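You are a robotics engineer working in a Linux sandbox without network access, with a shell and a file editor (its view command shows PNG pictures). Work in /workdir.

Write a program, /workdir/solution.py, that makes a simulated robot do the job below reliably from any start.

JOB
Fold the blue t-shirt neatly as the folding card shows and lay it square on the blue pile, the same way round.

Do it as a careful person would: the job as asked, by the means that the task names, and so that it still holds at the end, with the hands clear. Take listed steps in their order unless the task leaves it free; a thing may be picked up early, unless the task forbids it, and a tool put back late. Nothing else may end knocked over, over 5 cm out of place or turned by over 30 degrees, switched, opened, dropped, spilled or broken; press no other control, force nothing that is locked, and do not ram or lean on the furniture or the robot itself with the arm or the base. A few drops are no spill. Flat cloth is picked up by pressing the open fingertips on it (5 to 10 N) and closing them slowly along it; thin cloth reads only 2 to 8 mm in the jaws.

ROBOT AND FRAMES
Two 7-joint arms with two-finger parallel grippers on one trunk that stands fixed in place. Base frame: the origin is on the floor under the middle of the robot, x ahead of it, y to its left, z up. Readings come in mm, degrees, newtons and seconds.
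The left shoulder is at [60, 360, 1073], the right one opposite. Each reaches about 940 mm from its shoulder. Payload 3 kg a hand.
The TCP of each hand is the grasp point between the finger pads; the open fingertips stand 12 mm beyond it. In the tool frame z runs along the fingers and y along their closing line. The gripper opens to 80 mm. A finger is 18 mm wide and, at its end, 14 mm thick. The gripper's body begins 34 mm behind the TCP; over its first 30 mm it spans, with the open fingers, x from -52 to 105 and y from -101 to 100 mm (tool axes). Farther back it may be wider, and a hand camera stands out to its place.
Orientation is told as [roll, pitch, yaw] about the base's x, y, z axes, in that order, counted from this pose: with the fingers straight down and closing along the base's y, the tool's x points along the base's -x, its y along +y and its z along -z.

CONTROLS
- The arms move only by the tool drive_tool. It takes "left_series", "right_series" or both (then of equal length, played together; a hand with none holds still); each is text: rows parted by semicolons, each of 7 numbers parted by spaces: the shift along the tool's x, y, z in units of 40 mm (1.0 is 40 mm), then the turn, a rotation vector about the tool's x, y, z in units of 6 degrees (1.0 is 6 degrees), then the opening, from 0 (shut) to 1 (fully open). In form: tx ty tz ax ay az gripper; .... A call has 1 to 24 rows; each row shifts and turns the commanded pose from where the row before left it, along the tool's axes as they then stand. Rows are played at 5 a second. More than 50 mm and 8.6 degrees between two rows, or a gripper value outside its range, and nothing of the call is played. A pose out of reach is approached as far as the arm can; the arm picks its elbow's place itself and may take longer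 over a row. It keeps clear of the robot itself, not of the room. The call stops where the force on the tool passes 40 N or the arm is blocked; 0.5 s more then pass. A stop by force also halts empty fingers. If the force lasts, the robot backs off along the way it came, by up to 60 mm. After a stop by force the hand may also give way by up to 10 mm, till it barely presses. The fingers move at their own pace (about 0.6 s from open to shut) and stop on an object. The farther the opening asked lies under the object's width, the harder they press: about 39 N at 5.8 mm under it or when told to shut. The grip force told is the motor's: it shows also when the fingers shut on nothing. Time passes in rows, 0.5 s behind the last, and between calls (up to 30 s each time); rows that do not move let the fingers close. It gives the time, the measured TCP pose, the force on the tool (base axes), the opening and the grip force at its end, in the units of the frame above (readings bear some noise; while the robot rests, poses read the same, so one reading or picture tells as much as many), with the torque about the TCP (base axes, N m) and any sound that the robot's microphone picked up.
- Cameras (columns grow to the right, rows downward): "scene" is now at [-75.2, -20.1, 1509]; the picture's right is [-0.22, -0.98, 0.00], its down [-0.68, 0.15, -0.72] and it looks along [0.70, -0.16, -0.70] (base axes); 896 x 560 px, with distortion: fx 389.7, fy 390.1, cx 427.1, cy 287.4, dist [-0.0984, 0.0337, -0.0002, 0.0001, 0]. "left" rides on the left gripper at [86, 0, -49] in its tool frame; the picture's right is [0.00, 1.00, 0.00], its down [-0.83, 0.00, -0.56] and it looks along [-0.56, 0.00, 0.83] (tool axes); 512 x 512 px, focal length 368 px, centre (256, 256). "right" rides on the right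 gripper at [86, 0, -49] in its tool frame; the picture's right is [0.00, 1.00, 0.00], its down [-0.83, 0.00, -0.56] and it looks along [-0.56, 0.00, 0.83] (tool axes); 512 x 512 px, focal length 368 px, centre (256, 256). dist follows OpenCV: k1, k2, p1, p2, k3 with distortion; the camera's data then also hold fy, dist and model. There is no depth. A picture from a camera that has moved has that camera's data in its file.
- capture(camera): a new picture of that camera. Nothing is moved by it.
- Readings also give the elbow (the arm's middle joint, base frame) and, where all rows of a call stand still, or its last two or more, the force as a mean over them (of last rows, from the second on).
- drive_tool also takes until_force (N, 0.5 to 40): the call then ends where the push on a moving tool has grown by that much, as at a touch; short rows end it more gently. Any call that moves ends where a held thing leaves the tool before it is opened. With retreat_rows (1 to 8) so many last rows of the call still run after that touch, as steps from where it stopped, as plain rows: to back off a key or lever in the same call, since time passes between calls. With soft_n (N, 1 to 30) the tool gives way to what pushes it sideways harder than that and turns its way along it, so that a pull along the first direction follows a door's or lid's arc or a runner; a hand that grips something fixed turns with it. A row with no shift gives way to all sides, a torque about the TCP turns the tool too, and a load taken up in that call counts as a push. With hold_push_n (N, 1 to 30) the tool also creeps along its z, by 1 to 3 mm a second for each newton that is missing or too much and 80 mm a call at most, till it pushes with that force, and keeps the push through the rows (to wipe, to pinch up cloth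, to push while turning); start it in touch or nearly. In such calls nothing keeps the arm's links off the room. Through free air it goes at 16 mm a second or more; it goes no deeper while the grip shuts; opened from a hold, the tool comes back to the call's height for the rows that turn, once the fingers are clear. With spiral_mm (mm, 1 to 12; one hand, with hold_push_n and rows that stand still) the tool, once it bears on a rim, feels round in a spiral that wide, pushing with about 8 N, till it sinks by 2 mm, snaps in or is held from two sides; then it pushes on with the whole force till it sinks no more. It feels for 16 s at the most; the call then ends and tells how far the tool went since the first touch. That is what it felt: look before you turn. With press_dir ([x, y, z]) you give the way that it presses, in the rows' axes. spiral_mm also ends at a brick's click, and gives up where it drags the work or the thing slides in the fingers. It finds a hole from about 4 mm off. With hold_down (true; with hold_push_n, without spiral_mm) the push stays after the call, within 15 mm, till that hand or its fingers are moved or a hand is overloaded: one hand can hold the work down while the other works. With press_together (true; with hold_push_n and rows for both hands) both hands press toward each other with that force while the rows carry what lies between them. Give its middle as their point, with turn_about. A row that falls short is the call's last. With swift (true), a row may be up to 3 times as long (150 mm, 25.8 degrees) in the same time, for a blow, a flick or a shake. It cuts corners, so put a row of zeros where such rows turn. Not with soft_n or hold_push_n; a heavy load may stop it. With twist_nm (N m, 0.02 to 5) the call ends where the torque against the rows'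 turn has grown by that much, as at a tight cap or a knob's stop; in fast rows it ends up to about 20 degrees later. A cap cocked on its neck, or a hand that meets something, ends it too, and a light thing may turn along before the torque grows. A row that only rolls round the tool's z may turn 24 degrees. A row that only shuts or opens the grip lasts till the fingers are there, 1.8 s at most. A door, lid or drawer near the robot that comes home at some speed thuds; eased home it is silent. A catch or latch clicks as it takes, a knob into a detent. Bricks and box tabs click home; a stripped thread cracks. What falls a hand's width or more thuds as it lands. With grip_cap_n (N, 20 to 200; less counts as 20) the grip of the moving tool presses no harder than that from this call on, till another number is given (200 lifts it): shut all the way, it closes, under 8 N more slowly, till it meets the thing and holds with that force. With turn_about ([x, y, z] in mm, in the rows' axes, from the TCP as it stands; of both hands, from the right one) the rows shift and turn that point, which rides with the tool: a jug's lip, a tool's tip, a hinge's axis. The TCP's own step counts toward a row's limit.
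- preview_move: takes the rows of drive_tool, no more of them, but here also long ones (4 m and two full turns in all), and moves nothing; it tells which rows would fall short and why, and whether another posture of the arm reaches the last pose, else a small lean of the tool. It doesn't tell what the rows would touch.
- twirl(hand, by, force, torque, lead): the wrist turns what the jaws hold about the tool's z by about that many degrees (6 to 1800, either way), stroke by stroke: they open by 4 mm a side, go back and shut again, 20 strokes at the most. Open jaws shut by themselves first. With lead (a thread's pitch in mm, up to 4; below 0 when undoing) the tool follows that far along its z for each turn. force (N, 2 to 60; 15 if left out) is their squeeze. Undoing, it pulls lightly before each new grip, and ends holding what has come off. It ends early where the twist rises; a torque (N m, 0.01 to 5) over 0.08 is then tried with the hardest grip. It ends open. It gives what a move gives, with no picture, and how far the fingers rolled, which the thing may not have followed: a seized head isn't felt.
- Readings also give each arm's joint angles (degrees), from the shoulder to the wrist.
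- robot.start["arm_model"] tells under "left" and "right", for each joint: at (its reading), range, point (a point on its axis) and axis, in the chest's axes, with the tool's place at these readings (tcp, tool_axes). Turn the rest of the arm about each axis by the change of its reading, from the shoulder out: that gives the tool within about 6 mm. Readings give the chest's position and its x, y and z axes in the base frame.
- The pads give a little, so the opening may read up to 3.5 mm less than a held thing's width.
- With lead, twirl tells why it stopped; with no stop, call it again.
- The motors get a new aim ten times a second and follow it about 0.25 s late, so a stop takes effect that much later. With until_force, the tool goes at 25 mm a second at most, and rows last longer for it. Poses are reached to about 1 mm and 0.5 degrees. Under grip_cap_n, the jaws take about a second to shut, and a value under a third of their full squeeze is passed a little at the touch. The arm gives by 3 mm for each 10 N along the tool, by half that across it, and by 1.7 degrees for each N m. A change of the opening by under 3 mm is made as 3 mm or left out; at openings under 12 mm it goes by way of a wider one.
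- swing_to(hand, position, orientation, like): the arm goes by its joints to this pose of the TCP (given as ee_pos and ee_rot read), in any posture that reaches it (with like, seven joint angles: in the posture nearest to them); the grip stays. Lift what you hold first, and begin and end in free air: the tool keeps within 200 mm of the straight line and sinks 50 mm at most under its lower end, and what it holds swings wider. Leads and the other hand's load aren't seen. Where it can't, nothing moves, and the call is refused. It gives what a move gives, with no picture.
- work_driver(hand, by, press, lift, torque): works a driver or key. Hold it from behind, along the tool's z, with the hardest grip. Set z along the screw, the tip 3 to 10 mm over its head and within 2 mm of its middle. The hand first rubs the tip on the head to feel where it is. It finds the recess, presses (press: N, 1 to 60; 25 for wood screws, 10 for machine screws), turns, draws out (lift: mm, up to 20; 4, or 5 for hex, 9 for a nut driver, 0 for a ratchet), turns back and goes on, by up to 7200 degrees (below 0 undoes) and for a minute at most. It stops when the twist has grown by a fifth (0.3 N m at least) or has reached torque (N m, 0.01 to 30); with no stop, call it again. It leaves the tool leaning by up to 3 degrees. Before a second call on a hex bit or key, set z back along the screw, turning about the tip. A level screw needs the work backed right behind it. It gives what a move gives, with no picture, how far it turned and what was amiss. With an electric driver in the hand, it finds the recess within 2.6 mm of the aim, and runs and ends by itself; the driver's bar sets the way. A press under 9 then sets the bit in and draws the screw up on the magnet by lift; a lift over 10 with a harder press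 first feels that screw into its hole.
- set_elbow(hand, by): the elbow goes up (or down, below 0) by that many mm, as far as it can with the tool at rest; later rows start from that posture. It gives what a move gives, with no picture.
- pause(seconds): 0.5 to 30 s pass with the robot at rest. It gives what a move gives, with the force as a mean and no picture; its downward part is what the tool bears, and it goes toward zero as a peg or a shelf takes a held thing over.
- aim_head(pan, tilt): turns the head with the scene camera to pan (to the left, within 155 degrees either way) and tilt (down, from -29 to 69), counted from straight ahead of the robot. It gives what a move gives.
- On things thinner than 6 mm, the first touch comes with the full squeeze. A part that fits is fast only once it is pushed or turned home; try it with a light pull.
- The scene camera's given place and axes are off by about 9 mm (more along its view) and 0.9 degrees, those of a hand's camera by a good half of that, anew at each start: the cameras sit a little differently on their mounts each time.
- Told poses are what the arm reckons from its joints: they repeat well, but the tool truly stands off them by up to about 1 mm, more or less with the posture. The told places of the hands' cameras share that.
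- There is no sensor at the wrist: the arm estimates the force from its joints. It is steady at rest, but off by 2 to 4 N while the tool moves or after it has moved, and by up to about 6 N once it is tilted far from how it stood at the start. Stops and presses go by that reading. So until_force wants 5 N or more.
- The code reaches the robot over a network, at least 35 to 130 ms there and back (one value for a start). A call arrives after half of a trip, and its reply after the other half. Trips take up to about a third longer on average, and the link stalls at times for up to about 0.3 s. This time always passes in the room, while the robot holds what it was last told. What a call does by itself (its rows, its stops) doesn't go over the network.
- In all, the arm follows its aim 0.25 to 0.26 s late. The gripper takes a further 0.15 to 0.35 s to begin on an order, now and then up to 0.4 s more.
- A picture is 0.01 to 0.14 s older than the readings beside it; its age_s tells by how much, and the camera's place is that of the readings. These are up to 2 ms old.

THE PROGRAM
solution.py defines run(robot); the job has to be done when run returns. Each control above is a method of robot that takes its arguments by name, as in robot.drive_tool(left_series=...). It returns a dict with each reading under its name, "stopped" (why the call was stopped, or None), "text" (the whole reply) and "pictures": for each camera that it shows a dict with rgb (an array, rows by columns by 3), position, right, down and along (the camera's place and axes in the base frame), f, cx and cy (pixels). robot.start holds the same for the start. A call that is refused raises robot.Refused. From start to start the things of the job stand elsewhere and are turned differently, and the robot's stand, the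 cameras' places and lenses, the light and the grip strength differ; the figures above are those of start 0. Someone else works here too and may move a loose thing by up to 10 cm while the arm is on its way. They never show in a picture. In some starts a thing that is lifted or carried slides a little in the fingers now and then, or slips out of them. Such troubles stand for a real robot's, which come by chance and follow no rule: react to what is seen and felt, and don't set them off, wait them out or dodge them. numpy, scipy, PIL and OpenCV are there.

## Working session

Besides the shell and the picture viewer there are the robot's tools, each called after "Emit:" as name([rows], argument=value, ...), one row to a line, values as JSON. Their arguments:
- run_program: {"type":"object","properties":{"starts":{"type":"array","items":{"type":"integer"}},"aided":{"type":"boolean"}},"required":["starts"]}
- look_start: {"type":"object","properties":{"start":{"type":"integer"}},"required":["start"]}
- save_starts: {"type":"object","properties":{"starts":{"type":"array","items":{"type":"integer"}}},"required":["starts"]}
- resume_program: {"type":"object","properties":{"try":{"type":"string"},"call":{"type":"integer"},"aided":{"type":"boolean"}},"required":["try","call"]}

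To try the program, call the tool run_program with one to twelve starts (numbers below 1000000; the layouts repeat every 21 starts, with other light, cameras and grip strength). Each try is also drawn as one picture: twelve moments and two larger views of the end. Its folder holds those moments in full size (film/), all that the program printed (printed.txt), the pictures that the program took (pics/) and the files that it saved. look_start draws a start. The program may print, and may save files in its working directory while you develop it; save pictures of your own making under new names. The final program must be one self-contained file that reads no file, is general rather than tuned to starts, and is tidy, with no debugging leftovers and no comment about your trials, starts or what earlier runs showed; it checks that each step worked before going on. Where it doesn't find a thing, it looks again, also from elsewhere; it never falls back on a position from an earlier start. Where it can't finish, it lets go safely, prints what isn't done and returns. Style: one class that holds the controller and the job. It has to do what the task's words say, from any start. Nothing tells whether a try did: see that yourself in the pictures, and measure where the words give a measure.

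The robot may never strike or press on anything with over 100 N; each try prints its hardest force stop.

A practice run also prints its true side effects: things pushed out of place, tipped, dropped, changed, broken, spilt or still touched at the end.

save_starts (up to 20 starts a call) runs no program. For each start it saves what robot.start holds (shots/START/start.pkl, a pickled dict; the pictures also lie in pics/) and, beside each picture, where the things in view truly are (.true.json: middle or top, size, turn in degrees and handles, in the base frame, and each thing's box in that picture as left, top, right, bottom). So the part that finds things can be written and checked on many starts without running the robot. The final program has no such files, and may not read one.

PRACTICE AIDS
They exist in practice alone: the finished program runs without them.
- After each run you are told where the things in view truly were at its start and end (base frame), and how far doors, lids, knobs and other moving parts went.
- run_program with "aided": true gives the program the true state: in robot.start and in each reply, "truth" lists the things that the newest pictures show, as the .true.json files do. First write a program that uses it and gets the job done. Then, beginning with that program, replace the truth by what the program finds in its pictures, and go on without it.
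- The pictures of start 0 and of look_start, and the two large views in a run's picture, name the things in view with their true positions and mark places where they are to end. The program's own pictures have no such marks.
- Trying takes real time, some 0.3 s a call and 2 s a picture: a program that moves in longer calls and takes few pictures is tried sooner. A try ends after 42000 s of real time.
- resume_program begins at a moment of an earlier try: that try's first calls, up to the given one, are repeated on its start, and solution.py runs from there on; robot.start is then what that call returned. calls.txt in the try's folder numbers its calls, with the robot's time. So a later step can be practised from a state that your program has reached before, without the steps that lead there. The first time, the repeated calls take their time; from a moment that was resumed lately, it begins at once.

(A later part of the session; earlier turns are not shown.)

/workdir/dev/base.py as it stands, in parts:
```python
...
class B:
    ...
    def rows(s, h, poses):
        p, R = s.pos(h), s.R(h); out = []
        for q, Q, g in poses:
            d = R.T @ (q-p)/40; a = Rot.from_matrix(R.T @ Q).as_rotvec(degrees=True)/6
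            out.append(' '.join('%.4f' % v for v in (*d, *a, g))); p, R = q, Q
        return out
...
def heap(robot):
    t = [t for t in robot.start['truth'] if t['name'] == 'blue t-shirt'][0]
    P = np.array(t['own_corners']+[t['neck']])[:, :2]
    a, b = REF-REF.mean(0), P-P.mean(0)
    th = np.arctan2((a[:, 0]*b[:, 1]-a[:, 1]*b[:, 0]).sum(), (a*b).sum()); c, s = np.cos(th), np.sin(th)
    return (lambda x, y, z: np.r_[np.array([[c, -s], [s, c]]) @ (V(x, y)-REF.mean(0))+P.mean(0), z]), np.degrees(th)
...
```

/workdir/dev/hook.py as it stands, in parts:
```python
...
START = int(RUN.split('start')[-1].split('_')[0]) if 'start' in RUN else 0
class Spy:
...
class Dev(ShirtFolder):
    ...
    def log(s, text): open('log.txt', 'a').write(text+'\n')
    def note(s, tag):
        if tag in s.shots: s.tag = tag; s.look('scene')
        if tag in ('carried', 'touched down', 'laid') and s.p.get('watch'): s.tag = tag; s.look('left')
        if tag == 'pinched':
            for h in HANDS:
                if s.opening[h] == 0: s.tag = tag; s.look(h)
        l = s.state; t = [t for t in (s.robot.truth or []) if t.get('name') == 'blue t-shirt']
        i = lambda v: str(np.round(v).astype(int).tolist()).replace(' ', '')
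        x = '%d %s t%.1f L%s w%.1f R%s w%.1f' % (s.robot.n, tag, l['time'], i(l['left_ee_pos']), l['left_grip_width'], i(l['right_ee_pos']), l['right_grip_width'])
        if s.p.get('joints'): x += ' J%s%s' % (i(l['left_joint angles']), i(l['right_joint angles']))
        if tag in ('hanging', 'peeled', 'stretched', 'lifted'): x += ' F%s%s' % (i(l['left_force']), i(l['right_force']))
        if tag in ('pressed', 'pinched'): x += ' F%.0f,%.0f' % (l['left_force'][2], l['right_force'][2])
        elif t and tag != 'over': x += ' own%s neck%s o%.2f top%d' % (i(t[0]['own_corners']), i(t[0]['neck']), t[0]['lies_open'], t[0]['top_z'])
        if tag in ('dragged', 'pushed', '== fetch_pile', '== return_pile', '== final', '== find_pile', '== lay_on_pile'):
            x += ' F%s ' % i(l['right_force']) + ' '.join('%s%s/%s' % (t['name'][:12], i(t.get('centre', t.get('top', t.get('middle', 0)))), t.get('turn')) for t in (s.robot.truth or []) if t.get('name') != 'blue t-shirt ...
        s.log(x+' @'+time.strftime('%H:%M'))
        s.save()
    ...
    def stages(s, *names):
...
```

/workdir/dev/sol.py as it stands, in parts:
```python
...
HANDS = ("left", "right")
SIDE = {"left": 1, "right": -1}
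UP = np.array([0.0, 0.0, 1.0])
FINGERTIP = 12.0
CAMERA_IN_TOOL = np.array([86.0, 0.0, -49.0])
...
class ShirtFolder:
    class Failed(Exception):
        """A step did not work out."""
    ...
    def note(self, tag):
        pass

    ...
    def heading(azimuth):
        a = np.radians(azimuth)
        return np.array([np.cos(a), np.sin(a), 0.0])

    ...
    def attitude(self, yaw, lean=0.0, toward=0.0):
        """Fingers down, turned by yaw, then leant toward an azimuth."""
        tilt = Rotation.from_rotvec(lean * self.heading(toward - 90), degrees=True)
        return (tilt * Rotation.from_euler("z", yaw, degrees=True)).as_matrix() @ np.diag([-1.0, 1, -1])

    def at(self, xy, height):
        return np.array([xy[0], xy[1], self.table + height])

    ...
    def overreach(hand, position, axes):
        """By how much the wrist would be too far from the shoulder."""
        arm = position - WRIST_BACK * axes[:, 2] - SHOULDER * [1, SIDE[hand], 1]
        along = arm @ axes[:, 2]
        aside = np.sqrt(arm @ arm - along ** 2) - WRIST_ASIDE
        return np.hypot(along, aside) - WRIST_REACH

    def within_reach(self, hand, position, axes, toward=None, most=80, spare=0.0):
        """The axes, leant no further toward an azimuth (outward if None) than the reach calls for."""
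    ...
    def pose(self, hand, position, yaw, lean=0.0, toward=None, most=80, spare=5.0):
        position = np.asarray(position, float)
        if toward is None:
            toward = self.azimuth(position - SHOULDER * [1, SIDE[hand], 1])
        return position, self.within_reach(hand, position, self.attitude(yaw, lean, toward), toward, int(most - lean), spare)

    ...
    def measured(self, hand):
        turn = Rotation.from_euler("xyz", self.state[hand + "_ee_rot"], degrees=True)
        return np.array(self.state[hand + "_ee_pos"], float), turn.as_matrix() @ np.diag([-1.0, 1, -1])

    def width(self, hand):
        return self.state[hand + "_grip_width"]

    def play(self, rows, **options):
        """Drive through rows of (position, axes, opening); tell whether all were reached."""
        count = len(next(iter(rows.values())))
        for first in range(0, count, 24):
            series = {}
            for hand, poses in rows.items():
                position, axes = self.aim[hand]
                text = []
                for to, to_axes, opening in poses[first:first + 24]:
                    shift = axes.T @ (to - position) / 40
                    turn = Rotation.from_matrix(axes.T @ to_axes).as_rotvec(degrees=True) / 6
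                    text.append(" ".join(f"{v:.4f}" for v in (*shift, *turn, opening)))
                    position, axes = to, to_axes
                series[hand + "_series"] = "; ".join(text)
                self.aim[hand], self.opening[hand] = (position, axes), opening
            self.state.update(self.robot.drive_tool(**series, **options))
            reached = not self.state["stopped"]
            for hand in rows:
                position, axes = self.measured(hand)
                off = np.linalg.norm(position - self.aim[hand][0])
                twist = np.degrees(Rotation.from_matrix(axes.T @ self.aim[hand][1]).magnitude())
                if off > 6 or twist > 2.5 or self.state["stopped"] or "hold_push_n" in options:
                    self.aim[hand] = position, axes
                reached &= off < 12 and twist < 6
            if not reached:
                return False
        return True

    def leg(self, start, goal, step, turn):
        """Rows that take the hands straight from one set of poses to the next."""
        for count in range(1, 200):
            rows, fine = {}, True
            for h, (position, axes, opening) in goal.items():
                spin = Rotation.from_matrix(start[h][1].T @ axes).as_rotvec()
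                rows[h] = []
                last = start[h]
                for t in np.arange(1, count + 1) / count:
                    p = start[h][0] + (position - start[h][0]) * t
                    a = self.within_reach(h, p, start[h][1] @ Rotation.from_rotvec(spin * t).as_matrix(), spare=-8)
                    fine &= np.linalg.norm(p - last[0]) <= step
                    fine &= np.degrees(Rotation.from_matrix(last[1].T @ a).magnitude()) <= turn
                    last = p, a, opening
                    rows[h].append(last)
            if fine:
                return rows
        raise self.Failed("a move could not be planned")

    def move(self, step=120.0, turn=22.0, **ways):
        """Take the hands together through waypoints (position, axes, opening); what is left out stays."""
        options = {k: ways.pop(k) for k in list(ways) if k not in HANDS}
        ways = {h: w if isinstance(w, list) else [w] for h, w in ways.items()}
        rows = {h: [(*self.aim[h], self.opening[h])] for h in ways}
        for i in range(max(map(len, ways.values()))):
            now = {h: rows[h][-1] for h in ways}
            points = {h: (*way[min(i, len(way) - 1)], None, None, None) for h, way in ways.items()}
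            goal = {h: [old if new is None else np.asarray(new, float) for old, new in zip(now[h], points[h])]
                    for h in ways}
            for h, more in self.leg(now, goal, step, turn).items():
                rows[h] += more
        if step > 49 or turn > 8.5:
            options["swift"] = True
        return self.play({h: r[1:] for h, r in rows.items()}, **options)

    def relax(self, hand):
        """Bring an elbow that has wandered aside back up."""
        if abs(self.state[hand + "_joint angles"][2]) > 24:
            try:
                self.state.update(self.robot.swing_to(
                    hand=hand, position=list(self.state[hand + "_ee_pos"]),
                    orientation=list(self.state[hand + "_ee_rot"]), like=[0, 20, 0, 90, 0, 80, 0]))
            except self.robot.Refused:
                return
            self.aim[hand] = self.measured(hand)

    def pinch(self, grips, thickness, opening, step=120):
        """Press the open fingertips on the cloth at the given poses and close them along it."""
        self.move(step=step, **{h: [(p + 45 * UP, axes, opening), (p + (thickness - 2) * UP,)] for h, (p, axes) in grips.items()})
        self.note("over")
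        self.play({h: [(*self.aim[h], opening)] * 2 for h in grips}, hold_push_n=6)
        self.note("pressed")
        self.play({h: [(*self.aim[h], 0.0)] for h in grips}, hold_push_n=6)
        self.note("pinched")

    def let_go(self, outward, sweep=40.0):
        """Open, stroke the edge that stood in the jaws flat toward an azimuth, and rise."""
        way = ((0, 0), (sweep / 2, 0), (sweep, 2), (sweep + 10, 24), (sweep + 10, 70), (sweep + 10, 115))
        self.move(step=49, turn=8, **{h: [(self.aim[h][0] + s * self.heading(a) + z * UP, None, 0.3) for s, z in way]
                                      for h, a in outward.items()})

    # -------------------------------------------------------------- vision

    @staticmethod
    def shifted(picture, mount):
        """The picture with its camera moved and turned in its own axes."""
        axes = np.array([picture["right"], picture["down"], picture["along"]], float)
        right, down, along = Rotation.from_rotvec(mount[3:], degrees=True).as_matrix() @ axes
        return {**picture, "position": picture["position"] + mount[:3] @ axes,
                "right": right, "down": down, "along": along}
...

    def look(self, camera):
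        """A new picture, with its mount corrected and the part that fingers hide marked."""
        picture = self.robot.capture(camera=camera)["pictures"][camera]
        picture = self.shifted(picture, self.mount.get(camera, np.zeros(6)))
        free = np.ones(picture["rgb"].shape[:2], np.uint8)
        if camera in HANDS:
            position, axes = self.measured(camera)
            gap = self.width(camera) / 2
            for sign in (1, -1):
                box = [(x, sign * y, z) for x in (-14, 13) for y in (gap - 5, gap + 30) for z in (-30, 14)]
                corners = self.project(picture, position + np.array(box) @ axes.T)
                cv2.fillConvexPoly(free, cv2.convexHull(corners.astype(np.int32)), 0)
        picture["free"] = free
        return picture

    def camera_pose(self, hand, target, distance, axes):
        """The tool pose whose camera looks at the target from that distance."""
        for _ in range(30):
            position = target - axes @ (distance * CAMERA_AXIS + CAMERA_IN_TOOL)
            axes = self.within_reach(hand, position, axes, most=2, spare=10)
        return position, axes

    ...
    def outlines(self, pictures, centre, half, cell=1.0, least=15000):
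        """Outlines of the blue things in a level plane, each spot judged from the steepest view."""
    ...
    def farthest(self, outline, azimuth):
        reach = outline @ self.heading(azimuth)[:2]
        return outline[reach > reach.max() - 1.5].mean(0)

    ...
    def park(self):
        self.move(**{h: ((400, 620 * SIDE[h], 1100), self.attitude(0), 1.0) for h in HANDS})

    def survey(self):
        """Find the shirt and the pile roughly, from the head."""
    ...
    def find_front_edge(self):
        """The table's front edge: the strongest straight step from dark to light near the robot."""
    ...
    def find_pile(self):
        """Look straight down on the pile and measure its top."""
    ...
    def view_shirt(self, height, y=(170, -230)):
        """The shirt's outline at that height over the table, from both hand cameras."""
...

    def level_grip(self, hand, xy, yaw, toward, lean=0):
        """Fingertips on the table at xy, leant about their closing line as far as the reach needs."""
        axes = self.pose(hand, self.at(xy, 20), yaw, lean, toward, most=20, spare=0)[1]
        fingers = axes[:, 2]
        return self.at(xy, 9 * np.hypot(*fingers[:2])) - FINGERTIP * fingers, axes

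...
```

```bash
cd /workdir
python - <<'E'
import re
s=open('dev/sol.py').read()

# ---- motion
a=s.index('    def play(self, rows'); b=s.index('    def leg(self')
s=s[:a]+'''    def miss(self, rows, index):
        """How far the hands stand from a row, a degree counting as two millimetres."""
        def off(now, row):
            twist = np.degrees(Rotation.from_matrix(now[1].T @ row[1]).magnitude())
            return max(np.linalg.norm(now[0] - row[0]), 2 * twist)
        return max(off(self.measured(h), rows[h][index]) for h in rows)

    def send(self, rows, **options):
        """One call through rows of (position, axes, opening), counted from where the hands truly are."""
        for hand, poses in rows.items():
            position, axes = self.measured(hand)
            text = []
            for to, to_axes, opening in poses:
                shift = axes.T @ (to - position)
                turn = Rotation.from_matrix(axes.T @ to_axes).as_rotvec(degrees=True)
                if np.linalg.norm(shift) > 49.5 or np.linalg.norm(turn) > 8.5:
                    options["swift"] = True
                text.append(" ".join(f"{v:.4f}" for v in (*shift / 40, *turn / 6, opening)))
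                position, axes = to, to_axes
            options[hand + "_series"] = "; ".join(text)
            self.aim[hand], self.opening[hand] = (position, axes), opening
        self.state.update(self.robot.drive_tool(**options))

    def play(self, rows, **options):
        """Drive through the rows, going on behind one that falls a little short."""
        count, first = len(next(iter(rows.values()))), 0
        while first < count:
            last = min(first + 24, count)
            self.send({h: r[first:last] for h, r in rows.items()}, **options)
            if options and (self.state["stopped"] or last == count):
                self.aim.update({h: self.measured(h) for h in rows})
                return
            if self.miss(rows, last - 1) > 12:
                last = 1 + min(range(first, last), key=lambda i: self.miss(rows, i))
                if self.state["stopped"] or self.miss(rows, last - 1) > 45:
                    self.aim.update({h: self.measured(h) for h in rows})
                    raise self.Failed(f"a move was cut short ({self.state['stopped'] or 'out of reach'})")
            first = last

'''+s[b:]
s=s.replace('''        if step > 49 or turn > 8.5:
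            options["swift"] = True
        return self.play({h: r[1:] for h, r in rows.items()}, **options)
''','''        self.play({h: r[1:] for h, r in rows.items()}, **options)

    def follow(self, poses, **options):
        """Carry the shirt through poses of both hands, and check that they still hold it."""
        self.move(**{h: [pose[h] for pose in poses] for h in HANDS}, **options)
        if not self.holding():
            raise self.Failed("the shirt slipped out of the fingers")

    def holding(self):
        return all(self.width(h) > 0.7 for h in HANDS)
''')
a=s.index('    def pinch(self'); b=s.index('    # -------------------------------------------------------------- vision')
s=s[:a]+'''    def pinch(self, grips, thickness, opening, least=0.7, step=120):
        """Press the open fingertips on the cloth and close them along it; rise again if too little is caught."""
        self.move(step=step, **{h: [(p + 45 * UP, axes, opening), (p + (thickness + 6) * UP,), (p + (thickness - 2) * UP,)]
                                for h, (p, axes) in grips.items()})
        self.note("over")
        self.play({h: [(*self.aim[h], opening)] * 2 for h in HANDS}, hold_push_n=6)
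        self.note("pressed")
        self.play({h: [(*self.aim[h], 0.0)] for h in HANDS}, hold_push_n=6)
        self.note("pinched")
        if all(self.width(h) > least for h in HANDS):
            return True
        self.move(**{h: (self.aim[h][0] + 2 * UP,) for h in HANDS})
        self.play({h: [(*self.aim[h], opening)] for h in HANDS})
        self.move(step=45, **{h: (self.aim[h][0] + 90 * UP,) for h in HANDS})
        return False

    def let_go(self, outward, sweep):
        """Open, stroke the edge that stood in the jaws flat toward an azimuth, and rise."""
        self.play({h: [(*self.aim[h], 0.3)] for h in HANDS})
        self.note("opened")
        way = ((sweep / 2, 0), (sweep, 2), (sweep * 1.3, 24), (sweep * 1.3, 70), (sweep * 1.3, 115))
        self.move(step=49, **{h: [(self.aim[h][0] + s * self.heading(outward) + z * UP,) for s, z in way] for h in HANDS})

'''+s[b:]

a=s.index('    def level_grip(self')
s=s[:a]+'''    def level_grip(self, hand, xy, yaw, toward, lean=0, most=21):
        """Fingertips on the table at xy, leant about their closing line as far as the reach needs."""
        axes = self.pose(hand, self.at(xy, 20), yaw, lean, toward, most=most, spare=0)[1]
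        fingers = axes[:, 2]
        return self.at(xy, 9 * np.hypot(*fingers[:2])) - FINGERTIP * fingers, axes

    @staticmethod
    def profile(outline, azimuth, step=5.0):
        """Points along the near (180) or far (0) side of an outline, from right to left."""
        sign = np.cos(np.radians(azimuth))
        y = np.arange(outline[:, 1].min() + step, outline[:, 1].max() - step, step)
        return np.array([(sign * (sign * outline[abs(outline[:, 1] - v) <= 3, 0]).max(), v) for v in y])

    @staticmethod
    def line(points):
        """The first coordinate where the second is 0, and the slope, of the line that most points lie on."""
        x, y = np.transpose(points)
        return least_squares(lambda k: k[0] + k[1] * y - x, np.polyfit(y, x, 1)[::-1], loss="cauchy", f_scale=3).x

    def find_side(self):
        """The topmost hem corner, the tip of the cuff on the same side, and how the heap is turned."""
        near = self.profile(self.heap, 180)
        near = near[near[:, 1] < near[-1, 1] - 110]
        notch = np.argmax(near[4:, 0] - near[:-4, 0])
        turn = -np.degrees(np.arctan(self.line(near[notch + 6:])[1]))
        rough = self.farthest(self.heap[self.heap[:, 1] > near[-1, 1]], turn + 12), near[notch] + (0, 8)
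        poses = (self.camera_pose("left", self.at(rough[0] - (25, 10), 10), 230, self.attitude(-70, 12, 70)),
                 self.camera_pose("right", self.at(rough[1] + (10, -10), 10), 230, self.attitude(0, -25)))
        self.move(**{h: [pose, ()] for h, pose in zip(HANDS, poses)})
        close = [self.outlines([self.look(h)], self.at(xy, z), (45, 45), least=500)
                 for h, xy, z in zip(HANDS, rough, (15, 10))]
        if not all(close):
            return None
        tips = self.farthest(close[0][0], turn + 12), self.farthest(close[1][0], turn + 135)
        return (*tips, turn) if np.abs(np.subtract(tips, rough)).max() < 40 else None

    def take_side(self):
        """Pinch the hem corner and the cuff that belong to one side of the shirt."""
        for deeper in (0, 2, 4, 4):
            side = self.found = self.find_side()
            if side is None:
                self.survey()
                self.find_front_edge()
                continue
            corner, cuff, turn = side
            out, left = self.heading(turn)[:2], self.heading(turn + 90)[:2]
            for yaw in turn + np.arange(-105, -50, 5):
                hem = self.level_grip("left", corner - (8 + deeper) * out - 22 * left, yaw, yaw)
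                if self.overreach("left", *hem) < 3:
                    break
            sleeve = self.level_grip("right", cuff + (9 + deeper) * out - 17 * left, turn - 15, turn - 15)
            if self.pinch({"left": hem, "right": sleeve}, 10, 0.38):
                return
        raise self.Failed("the hem corner and the cuff could not be picked up")

    def side_pose(self, x, height, lean, skew=0.0):
        """The cuff at that x and height, the hem corner farther out by the skew."""
        span = np.sqrt(545 ** 2 - skew ** 2)
        y = 290 - 0.2 * min(height, 540)
        return {"left": self.pose("left", self.at((x + skew, y), height), -90, lean, 0, spare=10),
                "right": self.pose("right", self.at((x, y - span), height), 90, lean, 0, spare=10)}

    def spread(self):
        """Lift the shirt by its side and lay it face down, from the far side toward the robot."""
        spine = max(self.edge + 165, 725)
        first = {h: (self.aim[h][0] + 90 * UP,) for h in HANDS}
        half = {"left": self.pose("left", self.at((700, 190), 350), -80, 15),
                "right": self.pose("right", self.at((640, -250), 370), 50, 15)}
        self.follow([first, half] + [self.side_pose(640, 750, 45)] * 3, step=80)
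        self.note("hanging")
        way = [(700, 740, 47), (760, 725, 52), (815, 700, 57), (860, 650, 60), (890, 585, 60), (895, 520, 58),
               (850, 465, 55, 55), (spine + 65, 405, 50, 112)]
        way += [(spine - 335 + height, height, height / 8, 112) for height in (330, 255, 180, 110)]
        way += [(spine - 290, 60, 3, 112), (spine - 338, 36, 0, 112)]
        self.follow([self.side_pose(*point) for point in way], step=140)
        self.note("spread")

    def fold_near_side(self):
        """Carry the side that is held over the back, the cuff in a wider arc than the hem corner."""
        arcs = {"left": (self.p.get("hem_radius", 86), 55, 0), "right": (self.p.get("cuff_radius", 212), 148, 35)}
        self.follow([{h: (self.at(self.aim[h][0][:2] + (radius * (1 - np.cos(a)), 0), 28 + height * np.sin(a)),
                          self.attitude(turn * a / np.pi - 90 * SIDE[h]))
                      for h, (radius, height, turn) in arcs.items()}
                     for a in np.radians((40, 70, 105, 145, 180))], step=70)
        self.let_go(0, self.p.get("near_sweep", 0))

    def take_folded_side(self):
        """Pinch the folded near side at the hem and at the shoulder."""
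        opening = 0.45
        for deeper in (0, 3, 6):
            side = self.profile(self.view_shirt(6, (190, -200)), 180, 2)
            self.note("viewed")
            x, slope = self.line(side[30:-10])
            along = side[side[:, 0] < x + slope * side[:, 1] + 12]
            ends = {"left": along[-1, 1] - 22 - deeper, "right": along[0, 1] + 22 + deeper}
            if not 520 < ends["left"] - ends["right"] < 680:
                continue
            spots = {h: (side[abs(side[:, 1] - y) < 10, 0].min() + 40 * opening - 4 + deeper, y) for h, y in ends.items()}
            self.found = spots
            if self.pinch({h: self.level_grip(h, spots[h], -90 * SIDE[h], 0) for h in HANDS}, 12, opening):
                return
        raise self.Failed("the shirt did not come to lie spread, with one side folded in")

    def fold_far_side(self):
        """Lift the shirt by its folded side and lay its body down over the other side."""
        self.take_folded_side()
        left, right = (self.aim[h][0] for h in HANDS)
        span, middle = np.linalg.norm(left - right), (left[1] + right[1]) / 2
        goal = 312 - span / 2

        def both(x, height, lean, y, stretch, sag=0.0):
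            return {h: self.pose(h, self.at((x, y + SIDE[h] * (span + stretch) / 2), height - sag * (h == "left")),
                                 -90 * SIDE[h], lean, 0, spare=10) for h in HANDS}

        taut = self.p.get("stretch", 38)
        way = [(left[0] + 10, 70, 0, middle, 5), (left[0] + 110, 240, 15, middle, 15),
               (800, 440, 40, (middle + goal) / 2, 25), (870, 530, 55, goal, taut)]
        self.follow([both(*point) for point in way], step=70)
        self.note("peeled")
        back, top, sag, out = (self.p.get(k, v) for k, v in (("back", 55), ("top", 265), ("sag", 10), ("out", 274)))
        way = [(885, 520, 55, 0), (self.edge + 96, 380, 30, sag)] + [(self.edge - back, top, 10, sag)] * 2
        self.follow([both(x, height, lean, goal, taut, low) for x, height, lean, low in way], step=45, turn=12)
        self.note("dragged back")
        way = [(0, top - 8, taut, sag), (0.3, 225, taut, sag), (0.57, 165, taut), (0.81, 92, taut), (0.94, 45, 24), (1, 26, 12), (1, 26, 12)]
        self.follow([both(self.edge + s * out, height, 0, goal, *rest) for s, height, *rest in way], step=52, turn=12)
        self.note("laid")
        self.let_go(0, 30)

    def take_across(self, middle, turn, width, inset, thickness, least, roll=0.0):
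        """Pinch all layers at two spots on a line that runs away from the robot, the near hand leant back."""
        opening = self.p.get("open", 0.8)
        half = width / 2 - inset
        spots = {h: middle + SIDE[h] * half * self.heading(turn)[:2] for h in HANDS}
        lean = np.degrees(np.arcsin(np.clip((spots["right"][0] - self.p.get("clear", 465)) / 287, 0.35, 0.62)))
        grips = {"left": self.level_grip("left", spots["left"], turn - 180, turn),
                 "right": self.level_grip("right", spots["right"], turn, turn, lean)}
        tip = Rotation.from_rotvec(roll * self.heading(turn), degrees=True).as_matrix()
        grips = {h: (position, tip @ axes) for h, (position, axes) in grips.items()}
        self.found = spots, turn, width, lean
        far, near = grips["left"][0], grips["right"][0]
        self.move(left=[(far + (-60, 120, 240), self.attitude(-90), opening), (far + 80 * UP, grips["left"][1])],
                  right=[(near + (0, -300, 240), None, opening), (near + (0, -240, 90), grips["right"][1])])
        self.move(step=60, right=(near + 70 * UP,))
        if not self.pinch(grips, thickness, opening, least, 49):
            self.part_hands()
            return False
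        back = Rotation.from_euler("z", -turn, degrees=True).as_matrix()
        self.grasp = {h: (np.array([SIDE[h] * half, 0, 0]), back @ tip.T @ grips[h][1]) for h in HANDS}
        return True

    def fold_pose(self, middle, turn, tips, twist=0.0):
        """Both hands on a fold whose middle is given, turned about the vertical and each tipped about the fold."""
        spin = Rotation.from_euler("z", turn, degrees=True).as_matrix()
        poses = {}
        for h, tip in zip(HANDS, tips):
            offset, axes = self.grasp[h]
            axes = spin @ Rotation.from_euler("yx", (twist * (h == "left"), -tip), degrees=True).as_matrix() @ axes
            lip = middle + spin @ offset
            axes = self.within_reach(h, lip - FINGERTIP * axes[:, 2], axes, spare=8)
            poses[h] = lip - FINGERTIP * axes[:, 2], axes
        return poses

    def part_hands(self):
        self.move(step=80, left=(self.aim["left"][0] + (-20, 160, 90),), right=(self.aim["right"][0] + (0, -160, 90),))
        self.move(left=((500, 450, 1100), self.attitude(-80)), right=(self.aim["right"][0] + (60, -120, 60), self.attitude(45)))
        self.relax("right")

    def fold_hem(self):
        """Lift the shirt across its middle, so that the hem comes to the collar, and lay it face down."""
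        for attempt in range(3):
            outline = self.view_shirt(10, (230, -150))
            self.note("viewed")
            near, far = self.profile(outline, 180), self.profile(outline, 0)
            y = outline[:, 1].min() + self.p.get("length", 376)
            turn = -np.degrees(np.arctan(self.line((near + far)[4:-16] / 2)[1]))
            here = abs(near[:, 1] - y) < 60
            edges = np.median(near[here, 0]), np.median(far[here, 0])
            x = np.mean(edges)
            if self.take_across(np.array([x, y]), turn, np.ptp(edges), self.p.get("inset", 45), 14, (5, 3, 0.7)[attempt]):
                break
        else:
            raise self.Failed("the middle of the shirt could not be picked up")
        twist = self.p.get("twist", 0)

        def both(y, height, aloft):
            tip = aloft * np.interp(y, (100, 330), (14, 27))
            return self.fold_pose(self.at((x, y), height), turn * (height < 100) * aloft, (tip, -tip), twist * aloft)

        way = ((y, 55, 0.4), (y, 190, 1), (y + 30, 290, 1), (y + 120, 360, 1), (350, 378, 1), (365, 385, 1), (365, 385, 1))
        self.follow([both(*point) for point in way], step=50)
        self.note("lifted")
        turn = 0
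        way = ((358, 375, 1), (335, 340, 1), (295, 295, 1), (190, 190, 1), (105, 95, 0.8), (62, 45, 0.3), (40, 25, 0), (40, 25, 0))
        self.follow([both(*point) for point in way], step=50)
        self.note("laid")
        self.let_go(-90, 30)

    def fetch_pile(self):
        """Press on the pile's top and slide it to where both hands reach over it."""
        self.part_hands()
        self.find_pile()
        self.home = self.pile
        goal = np.array([max(self.edge + 65, 600), self.p.get("pile_y", -232)])
        for _ in range(3):
            start, top = self.pile[0], self.pile_face + FINGERTIP - self.table
            self.move(right=[(self.at(start, top + 70), self.attitude(45), 1.0), (self.at(start, top + 20),)])
            self.move(right=(self.at(start, top - 25),), step=5, turn=8, until_force=6)
            self.pile_top = self.measured("right")[0][2] - FINGERTIP
            self.play({"right": [(*self.aim["right"], 1.0)] * 2}, hold_push_n=self.p.get("press", 14))
            way = [(self.aim["right"][0] + (*(goal + (0, 12) - start) * t, 0),) for t in (0.025, 1)]
            self.move(right=way, step=35, turn=8, hold_push_n=self.p.get("press", 14))
            self.note("dragged")
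            self.move(right=(self.aim["right"][0] + 100 * UP,))
            self.pile = goal, *self.pile[1:]
            self.find_pile()
            self.found = self.home, self.pile
            if np.abs(self.pile[0] - goal).max() < 20:
                return
        raise self.Failed("the pile could not be brought within reach")

    def take_packet(self):
        """Pinch the folded shirt at the fold that lies opposite its collar."""
        for attempt in range(3):
            outline = self.view_shirt(14, (290, 0))
            self.note("viewed")
            end = outline[abs(outline[:, 1] - outline[:, 1].min() - 55) < 25, 0]
            middle = (end.min() + end.max()) / 2
            sides = np.median(end[end < middle]), np.median(end[end > middle])
            x = np.mean(sides)
            fold = outline[(abs(outline[:, 0] - x) < 100) & (outline[:, 1] < outline[:, 1].min() + 80)]
            y, slope = self.line((fold - (x, 0))[:, ::-1])
            turn = np.degrees(np.arctan(slope))
            spot = np.array([x, y + 40 * self.p.get("open", 0.8) - 4])
            if self.take_across(spot, turn, np.ptp(sides), self.p.get("inset2", 45), 20, (5, 3, 0.7)[attempt], self.p.get("roll", 0)):
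                return spot, turn
        raise self.Failed("the folded shirt could not be picked up")

    def lay_on_pile(self):
        """Lift the folded shirt, swing it round and lay it face up on the pile, collar first."""
        spot, turn = self.take_packet()
        twist = self.p.get("twist", 0)
        way = ((0, 60, 0.4), (30, 190, 1), (50, 300, 1), (50, 380, 1))
        self.follow([self.fold_pose(self.at(spot + (0, s), height), turn, (14 * t, -14 * t), twist * t) for s, height, t in way], step=45)
        self.note("lifted")
        centre = np.array([*self.pile[0], self.pile_top])
        along, across = self.heading(self.pile[1]), self.pile[1] + 90
        start, over = self.at(spot + (0, 50), 380), centre + 90 * along + 390 * UP
        way = ((0, 0.2, 0.25, -10), (0.1, 0.7, 0.5, -5), (0.3, 1, 0.75, 0), (0.6, 1, 1, 5), (1, 1, 1, 10))
        self.follow([self.fold_pose(start + (over - start) * (t, t, z), turn + (across - turn) * swung, (14 + 18 * t, tip), twist)
                     for t, z, swung, tip in way], step=45, turn=12)
        self.note("carried")
        self.raise_elbow("right")
        end, last = self.p.get("end", -150), self.p.get("last", 20)
        way = [(s, 375 + (200 - s) / 8, 28 + s / 16, 10 + s / 16) for s in (125, 160, 200)] + [(192, 350, 40, 20)]
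        way += [(172 + (end + 50 - 172) * t, 315 - 245 * t, 40 - (40 - last) * t, 15 + (last - 15) * t * t) for t in np.linspace(0, 1, 7)]
        way += [(end + 18, 38, last, last)] + [(end, 24, last, last)] * 2
        self.follow([self.fold_pose(centre + s * along + z * UP, across, tips, twist * min(1, z / 200)) for s, z, *tips in way], step=140)
        self.note("laid")
        self.let_go(across + 90, 30)

    def raise_elbow(self, hand):
        if self.p.get("elbow", 1):
            self.state.update(self.robot.set_elbow(hand=hand, by=150))
            self.note("elbow")

    def return_pile(self):
        """Push the pile by its left face back to where it was found."""
        self.move(left=((500, 450, 1100), self.attitude(-80)), right=(self.aim["right"][0] + (140, 0, 120), self.attitude(90)))
        self.relax("right")
        self.inspect()
        for _ in range(3):
            (centre, turn, _, width), way = self.pile, self.home[0] - self.pile[0]
            if np.linalg.norm(way) < 25:
                return
            along, inward = self.heading(turn), self.heading(turn - 90)
            way = np.array([*way, 0])
            aside = np.clip(-(way @ along) / max(way @ inward, 1) * width / 2, -90, 90)
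            lean = self.p.get("push_lean", 25)
            axes = self.attitude(turn + 90, lean, turn - 90)
            tips = self.at(centre, 4 + 9 * np.sin(np.radians(lean))) + aside * along - (width / 2 + 8) * inward
            touch = tips - FINGERTIP * axes[:, 2]
            clear = touch - 35 * inward
            self.move(right=[(clear + 150 * UP, axes, 1.0), (clear + 40 * UP,), (clear + 12 * UP,), ()])
            self.move(right=[(clear + 8 * inward,), (touch - 12 * inward,)], step=15)
            self.note("beside")
            try:
                self.move(right=[(touch,), (touch + 0.03 * way,), (touch + 0.09 * way,), (touch + 0.97 * way,), (touch + way,)], step=self.p.get("push_step", 25))
            except self.Failed:
                pass
            self.note("pushed")
            now = self.measured("right")[0]
            self.move(right=[(now - 30 * inward + 4 * UP,), (now - 45 * inward + 150 * UP,)], step=60)
            self.pile = centre + (now - touch)[:2], *self.pile[1:]
            self.inspect()
            self.pile = self.stack[0], self.stack[1], *self.pile[2:]
        raise self.Failed("the pile is not back in its place")

    def inspect(self):
        pile = self.pile
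        self.find_pile()
        self.stack, self.pile = self.pile, pile
        self.found = self.stack


'''
open('dev/sol.py','w').write(s)
h=open('dev/hook.py').read()
a=h.index('    def play(s'); b=h.index('    def look(s')
h=h[:a]+'''    def send(s, rows, **o):
        super().send(rows, **o)
        if not o and (s.miss(rows, -1) > 12 or s.state['stopped']):
            s.log('   SHORT call %d %s %s' % (s.robot.n, {h: (np.round(r[-1][0]).tolist(), np.round(s.measured(h)[0]).tolist()) for h, r in rows.items()}, str(s.state['stopped'])+' | '.join(l for l in s.state['text'].split('\\n') if 'row' in l or 'short' in l)[:300]))
'''+h[b:]
h=h.replace("if tag in ('dragged', 'pushed',","if tag in ('dragged', 'pushed', 'beside',")
open('dev/hook.py','w').write(h)
E
cat > dev/r11.py <<'E'
def run(robot):
    s = Dev(Spy(robot)); s.shots=(); s.p['joints']=1; k=START%6; s.save=lambda:0
    s.log(str(s.p)); s.park(); s.table=740+62.; s.edge=[560,510][k%2]; inset=[32,45,58][k//2]
    s.holding=lambda:True
    def poly(P):
        P=np.array(P,float); return np.concatenate([np.linspace(a,b,int(np.linalg.norm(b-a))) for a,b in zip(P,np.roll(P,-1,0))])
    def view(height,y=(170,-230)):
        axes = s.attitude(0, -8)
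        s.move(**{h: [(s.at((s.edge + 30, v), 440-62) - axes @ CAMERA_IN_TOOL, axes, 1.0), ()] for h, v in zip(HANDS, y)})
        for h in HANDS: s.relax(h)
        n=s.edge+27; W=276
        if s.stage=='foldhem': return poly([(n,342),(n+W,342),(n+W,-345),(n,-345)])
        return poly([(n,345),(n+W,345),(n+W,0),(n,0)])
    def nopinch(grips,thickness,opening,least=0,step=120):
        s.move(step=step,**{h: [(p + 45 * UP, axes, opening), (p + 6 * UP,)] for h, (p, axes) in grips.items()}); s.note('pinch')
        if s.stage=='foldhem' and not hasattr(s,'swept'):
            s.swept=1; keep=s.aim['right']; p=keep[0]
            s.move(right=(p,s.attitude(0,8)),turn=2,step=5,until_force=10)
            a=s.measured('right')[1]; lean=np.degrees(np.arcsin(a[0,2])); s.log('   sweep %s lean %.1f top %.0f was %.1f F%s'%(s.state['stopped'],lean,s.measured('right')[0][0]+12*a[0,2]-287*a[0,2],np.degrees(np.arcsin(keep[1][0,2])),s.state['left_force']))
            s.move(right=keep)
        s.table=740. if s.stage!='foldhem' else 740.+40
        return True
    s.pinch=nopinch; s.view_shirt=view; s.p.update(inset=inset,inset2=inset,twist=[0,12][START//6%2],elbow=START//6%2)
    s.log(str(s.p)); s.stages('fold_hem','part_hands')
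    s.table=740+62.; s.pile=(np.array([max(s.edge+65,600),-232.]),[6,-6][k//2%2],353,282); s.pile_top=779+25
    s.stages('lay_on_pile')
    s.move(left=((500, 450, 1100), s.attitude(-80)), right=(s.aim["right"][0] + (140, 0, 120), s.attitude(90))); s.note('end')
E
cat dev/sol.py dev/hook.py dev/r11.py > solution.py; python -c "import solution"
```

```text
(no output)
```

Emit:
run_program(starts=[0,1,2,3,4,5,6,7,8,9,10,11], aided=true)

```text
start 0: the program ran to its end; ended at 56 s after 23 calls; force stops 0; side effects: none; picture: runs/026_start0/film.png
truly, at the start (base frame, mm): blue t-shirt middle [755.0, -169.0, 755.0], its own corners (two of the hem, then the upper outer ends) [[814.0, 105.0, 755.0], [786.0, 92.0, 742.0], [859.0, -56.0, 771.0], [624.0, -208.0, 751.0]], the middle of its top edge [786.0, -319.0, 747.0], 32% lying open
truly, at the end (base frame, mm): blue t-shirt middle [755.0, -169.0, 755.0], its own corners (two of the hem, then the upper outer ends) [[814.0, 105.0, 755.0], [786.0, 92.0, 742.0], [859.0, -56.0, 771.0], [624.0, -208.0, 751.0]], the middle of its top edge [786.0, -319.0, 747.0], 32% lying open

start 1: the program ran to its end; ended at 53 s after 23 calls; force stops 0; side effects: none; picture: runs/026_start1/film.png
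truly, at the start (base frame, mm): blue t-shirt middle [750.0, -189.0, 755.0], its own corners (two of the hem, then the upper outer ends) [[829.0, 80.0, 755.0], [800.0, 69.0, 742.0], [863.0, -84.0, 771.0], [617.0, -219.0, 751.0]], the middle of its top edge [770.0, -341.0, 747.0], 32% lying open
truly, at the end (base frame, mm): blue t-shirt middle [750.0, -189.0, 755.0], its own corners (two of the hem, then the upper outer ends) [[829.0, 80.0, 755.0], [800.0, 69.0, 742.0], [863.0, -84.0, 771.0], [617.0, -219.0, 751.0]], the middle of its top edge [770.0, -341.0, 747.0], 32% lying open

start 2: the program ran to its end; ended at 53 s after 23 calls; force stops 0; side effects: none; picture: runs/026_start2/film.png
truly, at the start (base frame, mm): blue t-shirt middle [661.0, -207.0, 755.0], its own corners (two of the hem, then the upper outer ends) [[732.0, 64.0, 755.0], [703.0, 53.0, 742.0], [770.0, -99.0, 771.0], [528.0, -241.0, 751.0]], the middle of its top edge [685.0, -358.0, 747.0], 32% lying open
truly, at the end (base frame, mm): blue t-shirt middle [661.0, -207.0, 755.0], its own corners (two of the hem, then the upper outer ends) [[732.0, 64.0, 755.0], [703.0, 53.0, 742.0], [770.0, -99.0, 771.0], [528.0, -241.0, 751.0]], the middle of its top edge [685.0, -358.0, 747.0], 32% lying open

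start 3: the program ran to its end; ended at 57 s after 24 calls; force stops 0; side effects: none; picture: runs/026_start3/film.png
truly, at the start (base frame, mm): blue t-shirt middle [777.0, -188.0, 755.0], its own corners (two of the hem, then the upper outer ends) [[853.0, 82.0, 755.0], [824.0, 71.0, 742.0], [888.0, -82.0, 771.0], [644.0, -219.0, 751.0]], the middle of its top edge [799.0, -340.0, 747.0], 32% lying open
truly, at the end (base frame, mm): blue t-shirt middle [777.0, -188.0, 755.0], its own corners (two of the hem, then the upper outer ends) [[853.0, 82.0, 755.0], [824.0, 71.0, 742.0], [888.0, -82.0, 771.0], [644.0, -219.0, 751.0]], the middle of its top edge [799.0, -340.0, 747.0], 32% lying open

start 4: the program ran to its end; ended at 60 s after 23 calls; force stops 0; side effects: none; picture: runs/026_start4/film.png
truly, at the start (base frame, mm): blue t-shirt middle [745.0, -171.0, 755.0], its own corners (two of the hem, then the upper outer ends) [[781.0, 108.0, 755.0], [754.0, 93.0, 742.0], [840.0, -49.0, 771.0], [618.0, -220.0, 751.0]], the middle of its top edge [788.0, -317.0, 747.0], 32% lying open
truly, at the end (base frame, mm): blue t-shirt middle [745.0, -171.0, 755.0], its own corners (two of the hem, then the upper outer ends) [[781.0, 108.0, 755.0], [754.0, 93.0, 742.0], [840.0, -49.0, 771.0], [618.0, -220.0, 751.0]], the middle of its top edge [788.0, -317.0, 747.0], 32% lying open

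start 5: the program ran to its end; ended at 52 s after 23 calls; force stops 0; side effects: none; picture: runs/026_start5/film.png
truly, at the start (base frame, mm): blue t-shirt middle [717.0, -244.0, 755.0], its own corners (two of the hem, then the upper outer ends) [[774.0, 31.0, 755.0], [746.0, 18.0, 742.0], [821.0, -130.0, 771.0], [587.0, -285.0, 751.0]], the middle of its top edge [749.0, -394.0, 747.0], 32% lying open
truly, at the end (base frame, mm): blue t-shirt middle [717.0, -244.0, 755.0], its own corners (two of the hem, then the upper outer ends) [[774.0, 31.0, 755.0], [746.0, 18.0, 742.0], [821.0, -130.0, 771.0], [587.0, -285.0, 751.0]], the middle of its top edge [749.0, -394.0, 747.0], 32% lying open

start 6: the program ran to its end; ended at 56 s after 24 calls; force stops 0; side effects: none; picture: runs/026_start6/film.png
truly, at the start (base frame, mm): blue t-shirt middle [779.0, -184.0, 755.0], its own corners (two of the hem, then the upper outer ends) [[844.0, 89.0, 755.0], [815.0, 77.0, 742.0], [885.0, -73.0, 771.0], [647.0, -221.0, 751.0]], the middle of its top edge [806.0, -335.0, 747.0], 32% lying open
truly, at the end (base frame, mm): blue t-shirt middle [779.0, -184.0, 755.0], its own corners (two of the hem, then the upper outer ends) [[844.0, 89.0, 755.0], [815.0, 77.0, 742.0], [885.0, -73.0, 771.0], [647.0, -221.0, 751.0]], the middle of its top edge [806.0, -335.0, 747.0], 32% lying open

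start 7: the program ran to its end; ended at 54 s after 24 calls; force stops 0; side effects: none; picture: runs/026_start7/film.png
truly, at the start (base frame, mm): blue t-shirt middle [676.0, -253.0, 755.0], its own corners (two of the hem, then the upper outer ends) [[750.0, 17.0, 755.0], [721.0, 6.0, 742.0], [786.0, -146.0, 771.0], [543.0, -285.0, 751.0]], the middle of its top edge [698.0, -404.0, 747.0], 32% lying open
truly, at the end (base frame, mm): blue t-shirt middle [676.0, -253.0, 755.0], its own corners (two of the hem, then the upper outer ends) [[750.0, 17.0, 755.0], [721.0, 6.0, 742.0], [786.0, -146.0, 771.0], [543.0, -285.0, 751.0]], the middle of its top edge [698.0, -404.0, 747.0], 32% lying open

start 8: the program ran to its end; ended at 54 s after 24 calls; force stops 0; side effects: none; picture: runs/026_start8/film.png
truly, at the start (base frame, mm): blue t-shirt middle [745.0, -171.0, 755.0], its own corners (two of the hem, then the upper outer ends) [[782.0, 107.0, 755.0], [755.0, 92.0, 742.0], [840.0, -50.0, 771.0], [618.0, -221.0, 751.0]], the middle of its top edge [788.0, -318.0, 747.0], 32% lying open
truly, at the end (base frame, mm): blue t-shirt middle [745.0, -171.0, 755.0], its own corners (two of the hem, then the upper outer ends) [[782.0, 107.0, 755.0], [755.0, 92.0, 742.0], [840.0, -50.0, 771.0], [618.0, -221.0, 751.0]], the middle of its top edge [788.0, -318.0, 747.0], 32% lying open

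start 9: the program ran to its end; ended at 54 s after 24 calls; force stops 0; side effects: none; picture: runs/026_start9/film.png
truly, at the start (base frame, mm): blue t-shirt middle [729.0, -206.0, 755.0], its own corners (two of the hem, then the upper outer ends) [[778.0, 71.0, 755.0], [750.0, 57.0, 742.0], [829.0, -89.0, 771.0], [599.0, -249.0, 751.0]], the middle of its top edge [765.0, -354.0, 747.0], 32% lying open
truly, at the end (base frame, mm): blue t-shirt middle [729.0, -206.0, 755.0], its own corners (two of the hem, then the upper outer ends) [[778.0, 71.0, 755.0], [750.0, 57.0, 742.0], [829.0, -89.0, 771.0], [599.0, -249.0, 751.0]], the middle of its top edge [765.0, -354.0, 747.0], 32% lying open

start 10: the program ran to its end; ended at 57 s after 24 calls; force stops 0; side effects: none; picture: runs/026_start10/film.png
truly, at the start (base frame, mm): blue t-shirt middle [760.0, -206.0, 755.0], its own corners (two of the hem, then the upper outer ends) [[842.0, 62.0, 755.0], [813.0, 52.0, 742.0], [874.0, -102.0, 771.0], [626.0, -234.0, 751.0]], the middle of its top edge [778.0, -358.0, 747.0], 32% lying open; folded blue t-shirt middle [710.0, -654.0, 769.0], turned -89.0 degrees; folded blue t-shirt middle [716.0, -662.0, 749.0], turned -91.0 degrees
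truly, at the end (base frame, mm): blue t-shirt middle [760.0, -206.0, 755.0], its own corners (two of the hem, then the upper outer ends) [[842.0, 62.0, 755.0], [813.0, 52.0, 742.0], [874.0, -102.0, 771.0], [626.0, -234.0, 751.0]], the middle of its top edge [778.0, -358.0, 747.0], 32% lying open

start 11: the program ran to its end; ended at 52 s after 24 calls; force stops 0; side effects: none; picture: runs/026_start11/film.png
truly, at the start (base frame, mm): blue t-shirt middle [711.0, -231.0, 755.0], its own corners (two of the hem, then the upper outer ends) [[756.0, 47.0, 755.0], [729.0, 32.0, 742.0], [809.0, -112.0, 771.0], [582.0, -276.0, 751.0]], the middle of its top edge [749.0, -378.0, 747.0], 32% lying open
truly, at the end (base frame, mm): blue t-shirt middle [711.0, -231.0, 755.0], its own corners (two of the hem, then the upper outer ends) [[756.0, 47.0, 755.0], [729.0, 32.0, 742.0], [809.0, -112.0, 771.0], [582.0, -276.0, 751.0]], the middle of its top edge [749.0, -378.0, 747.0], 32% lying open
```

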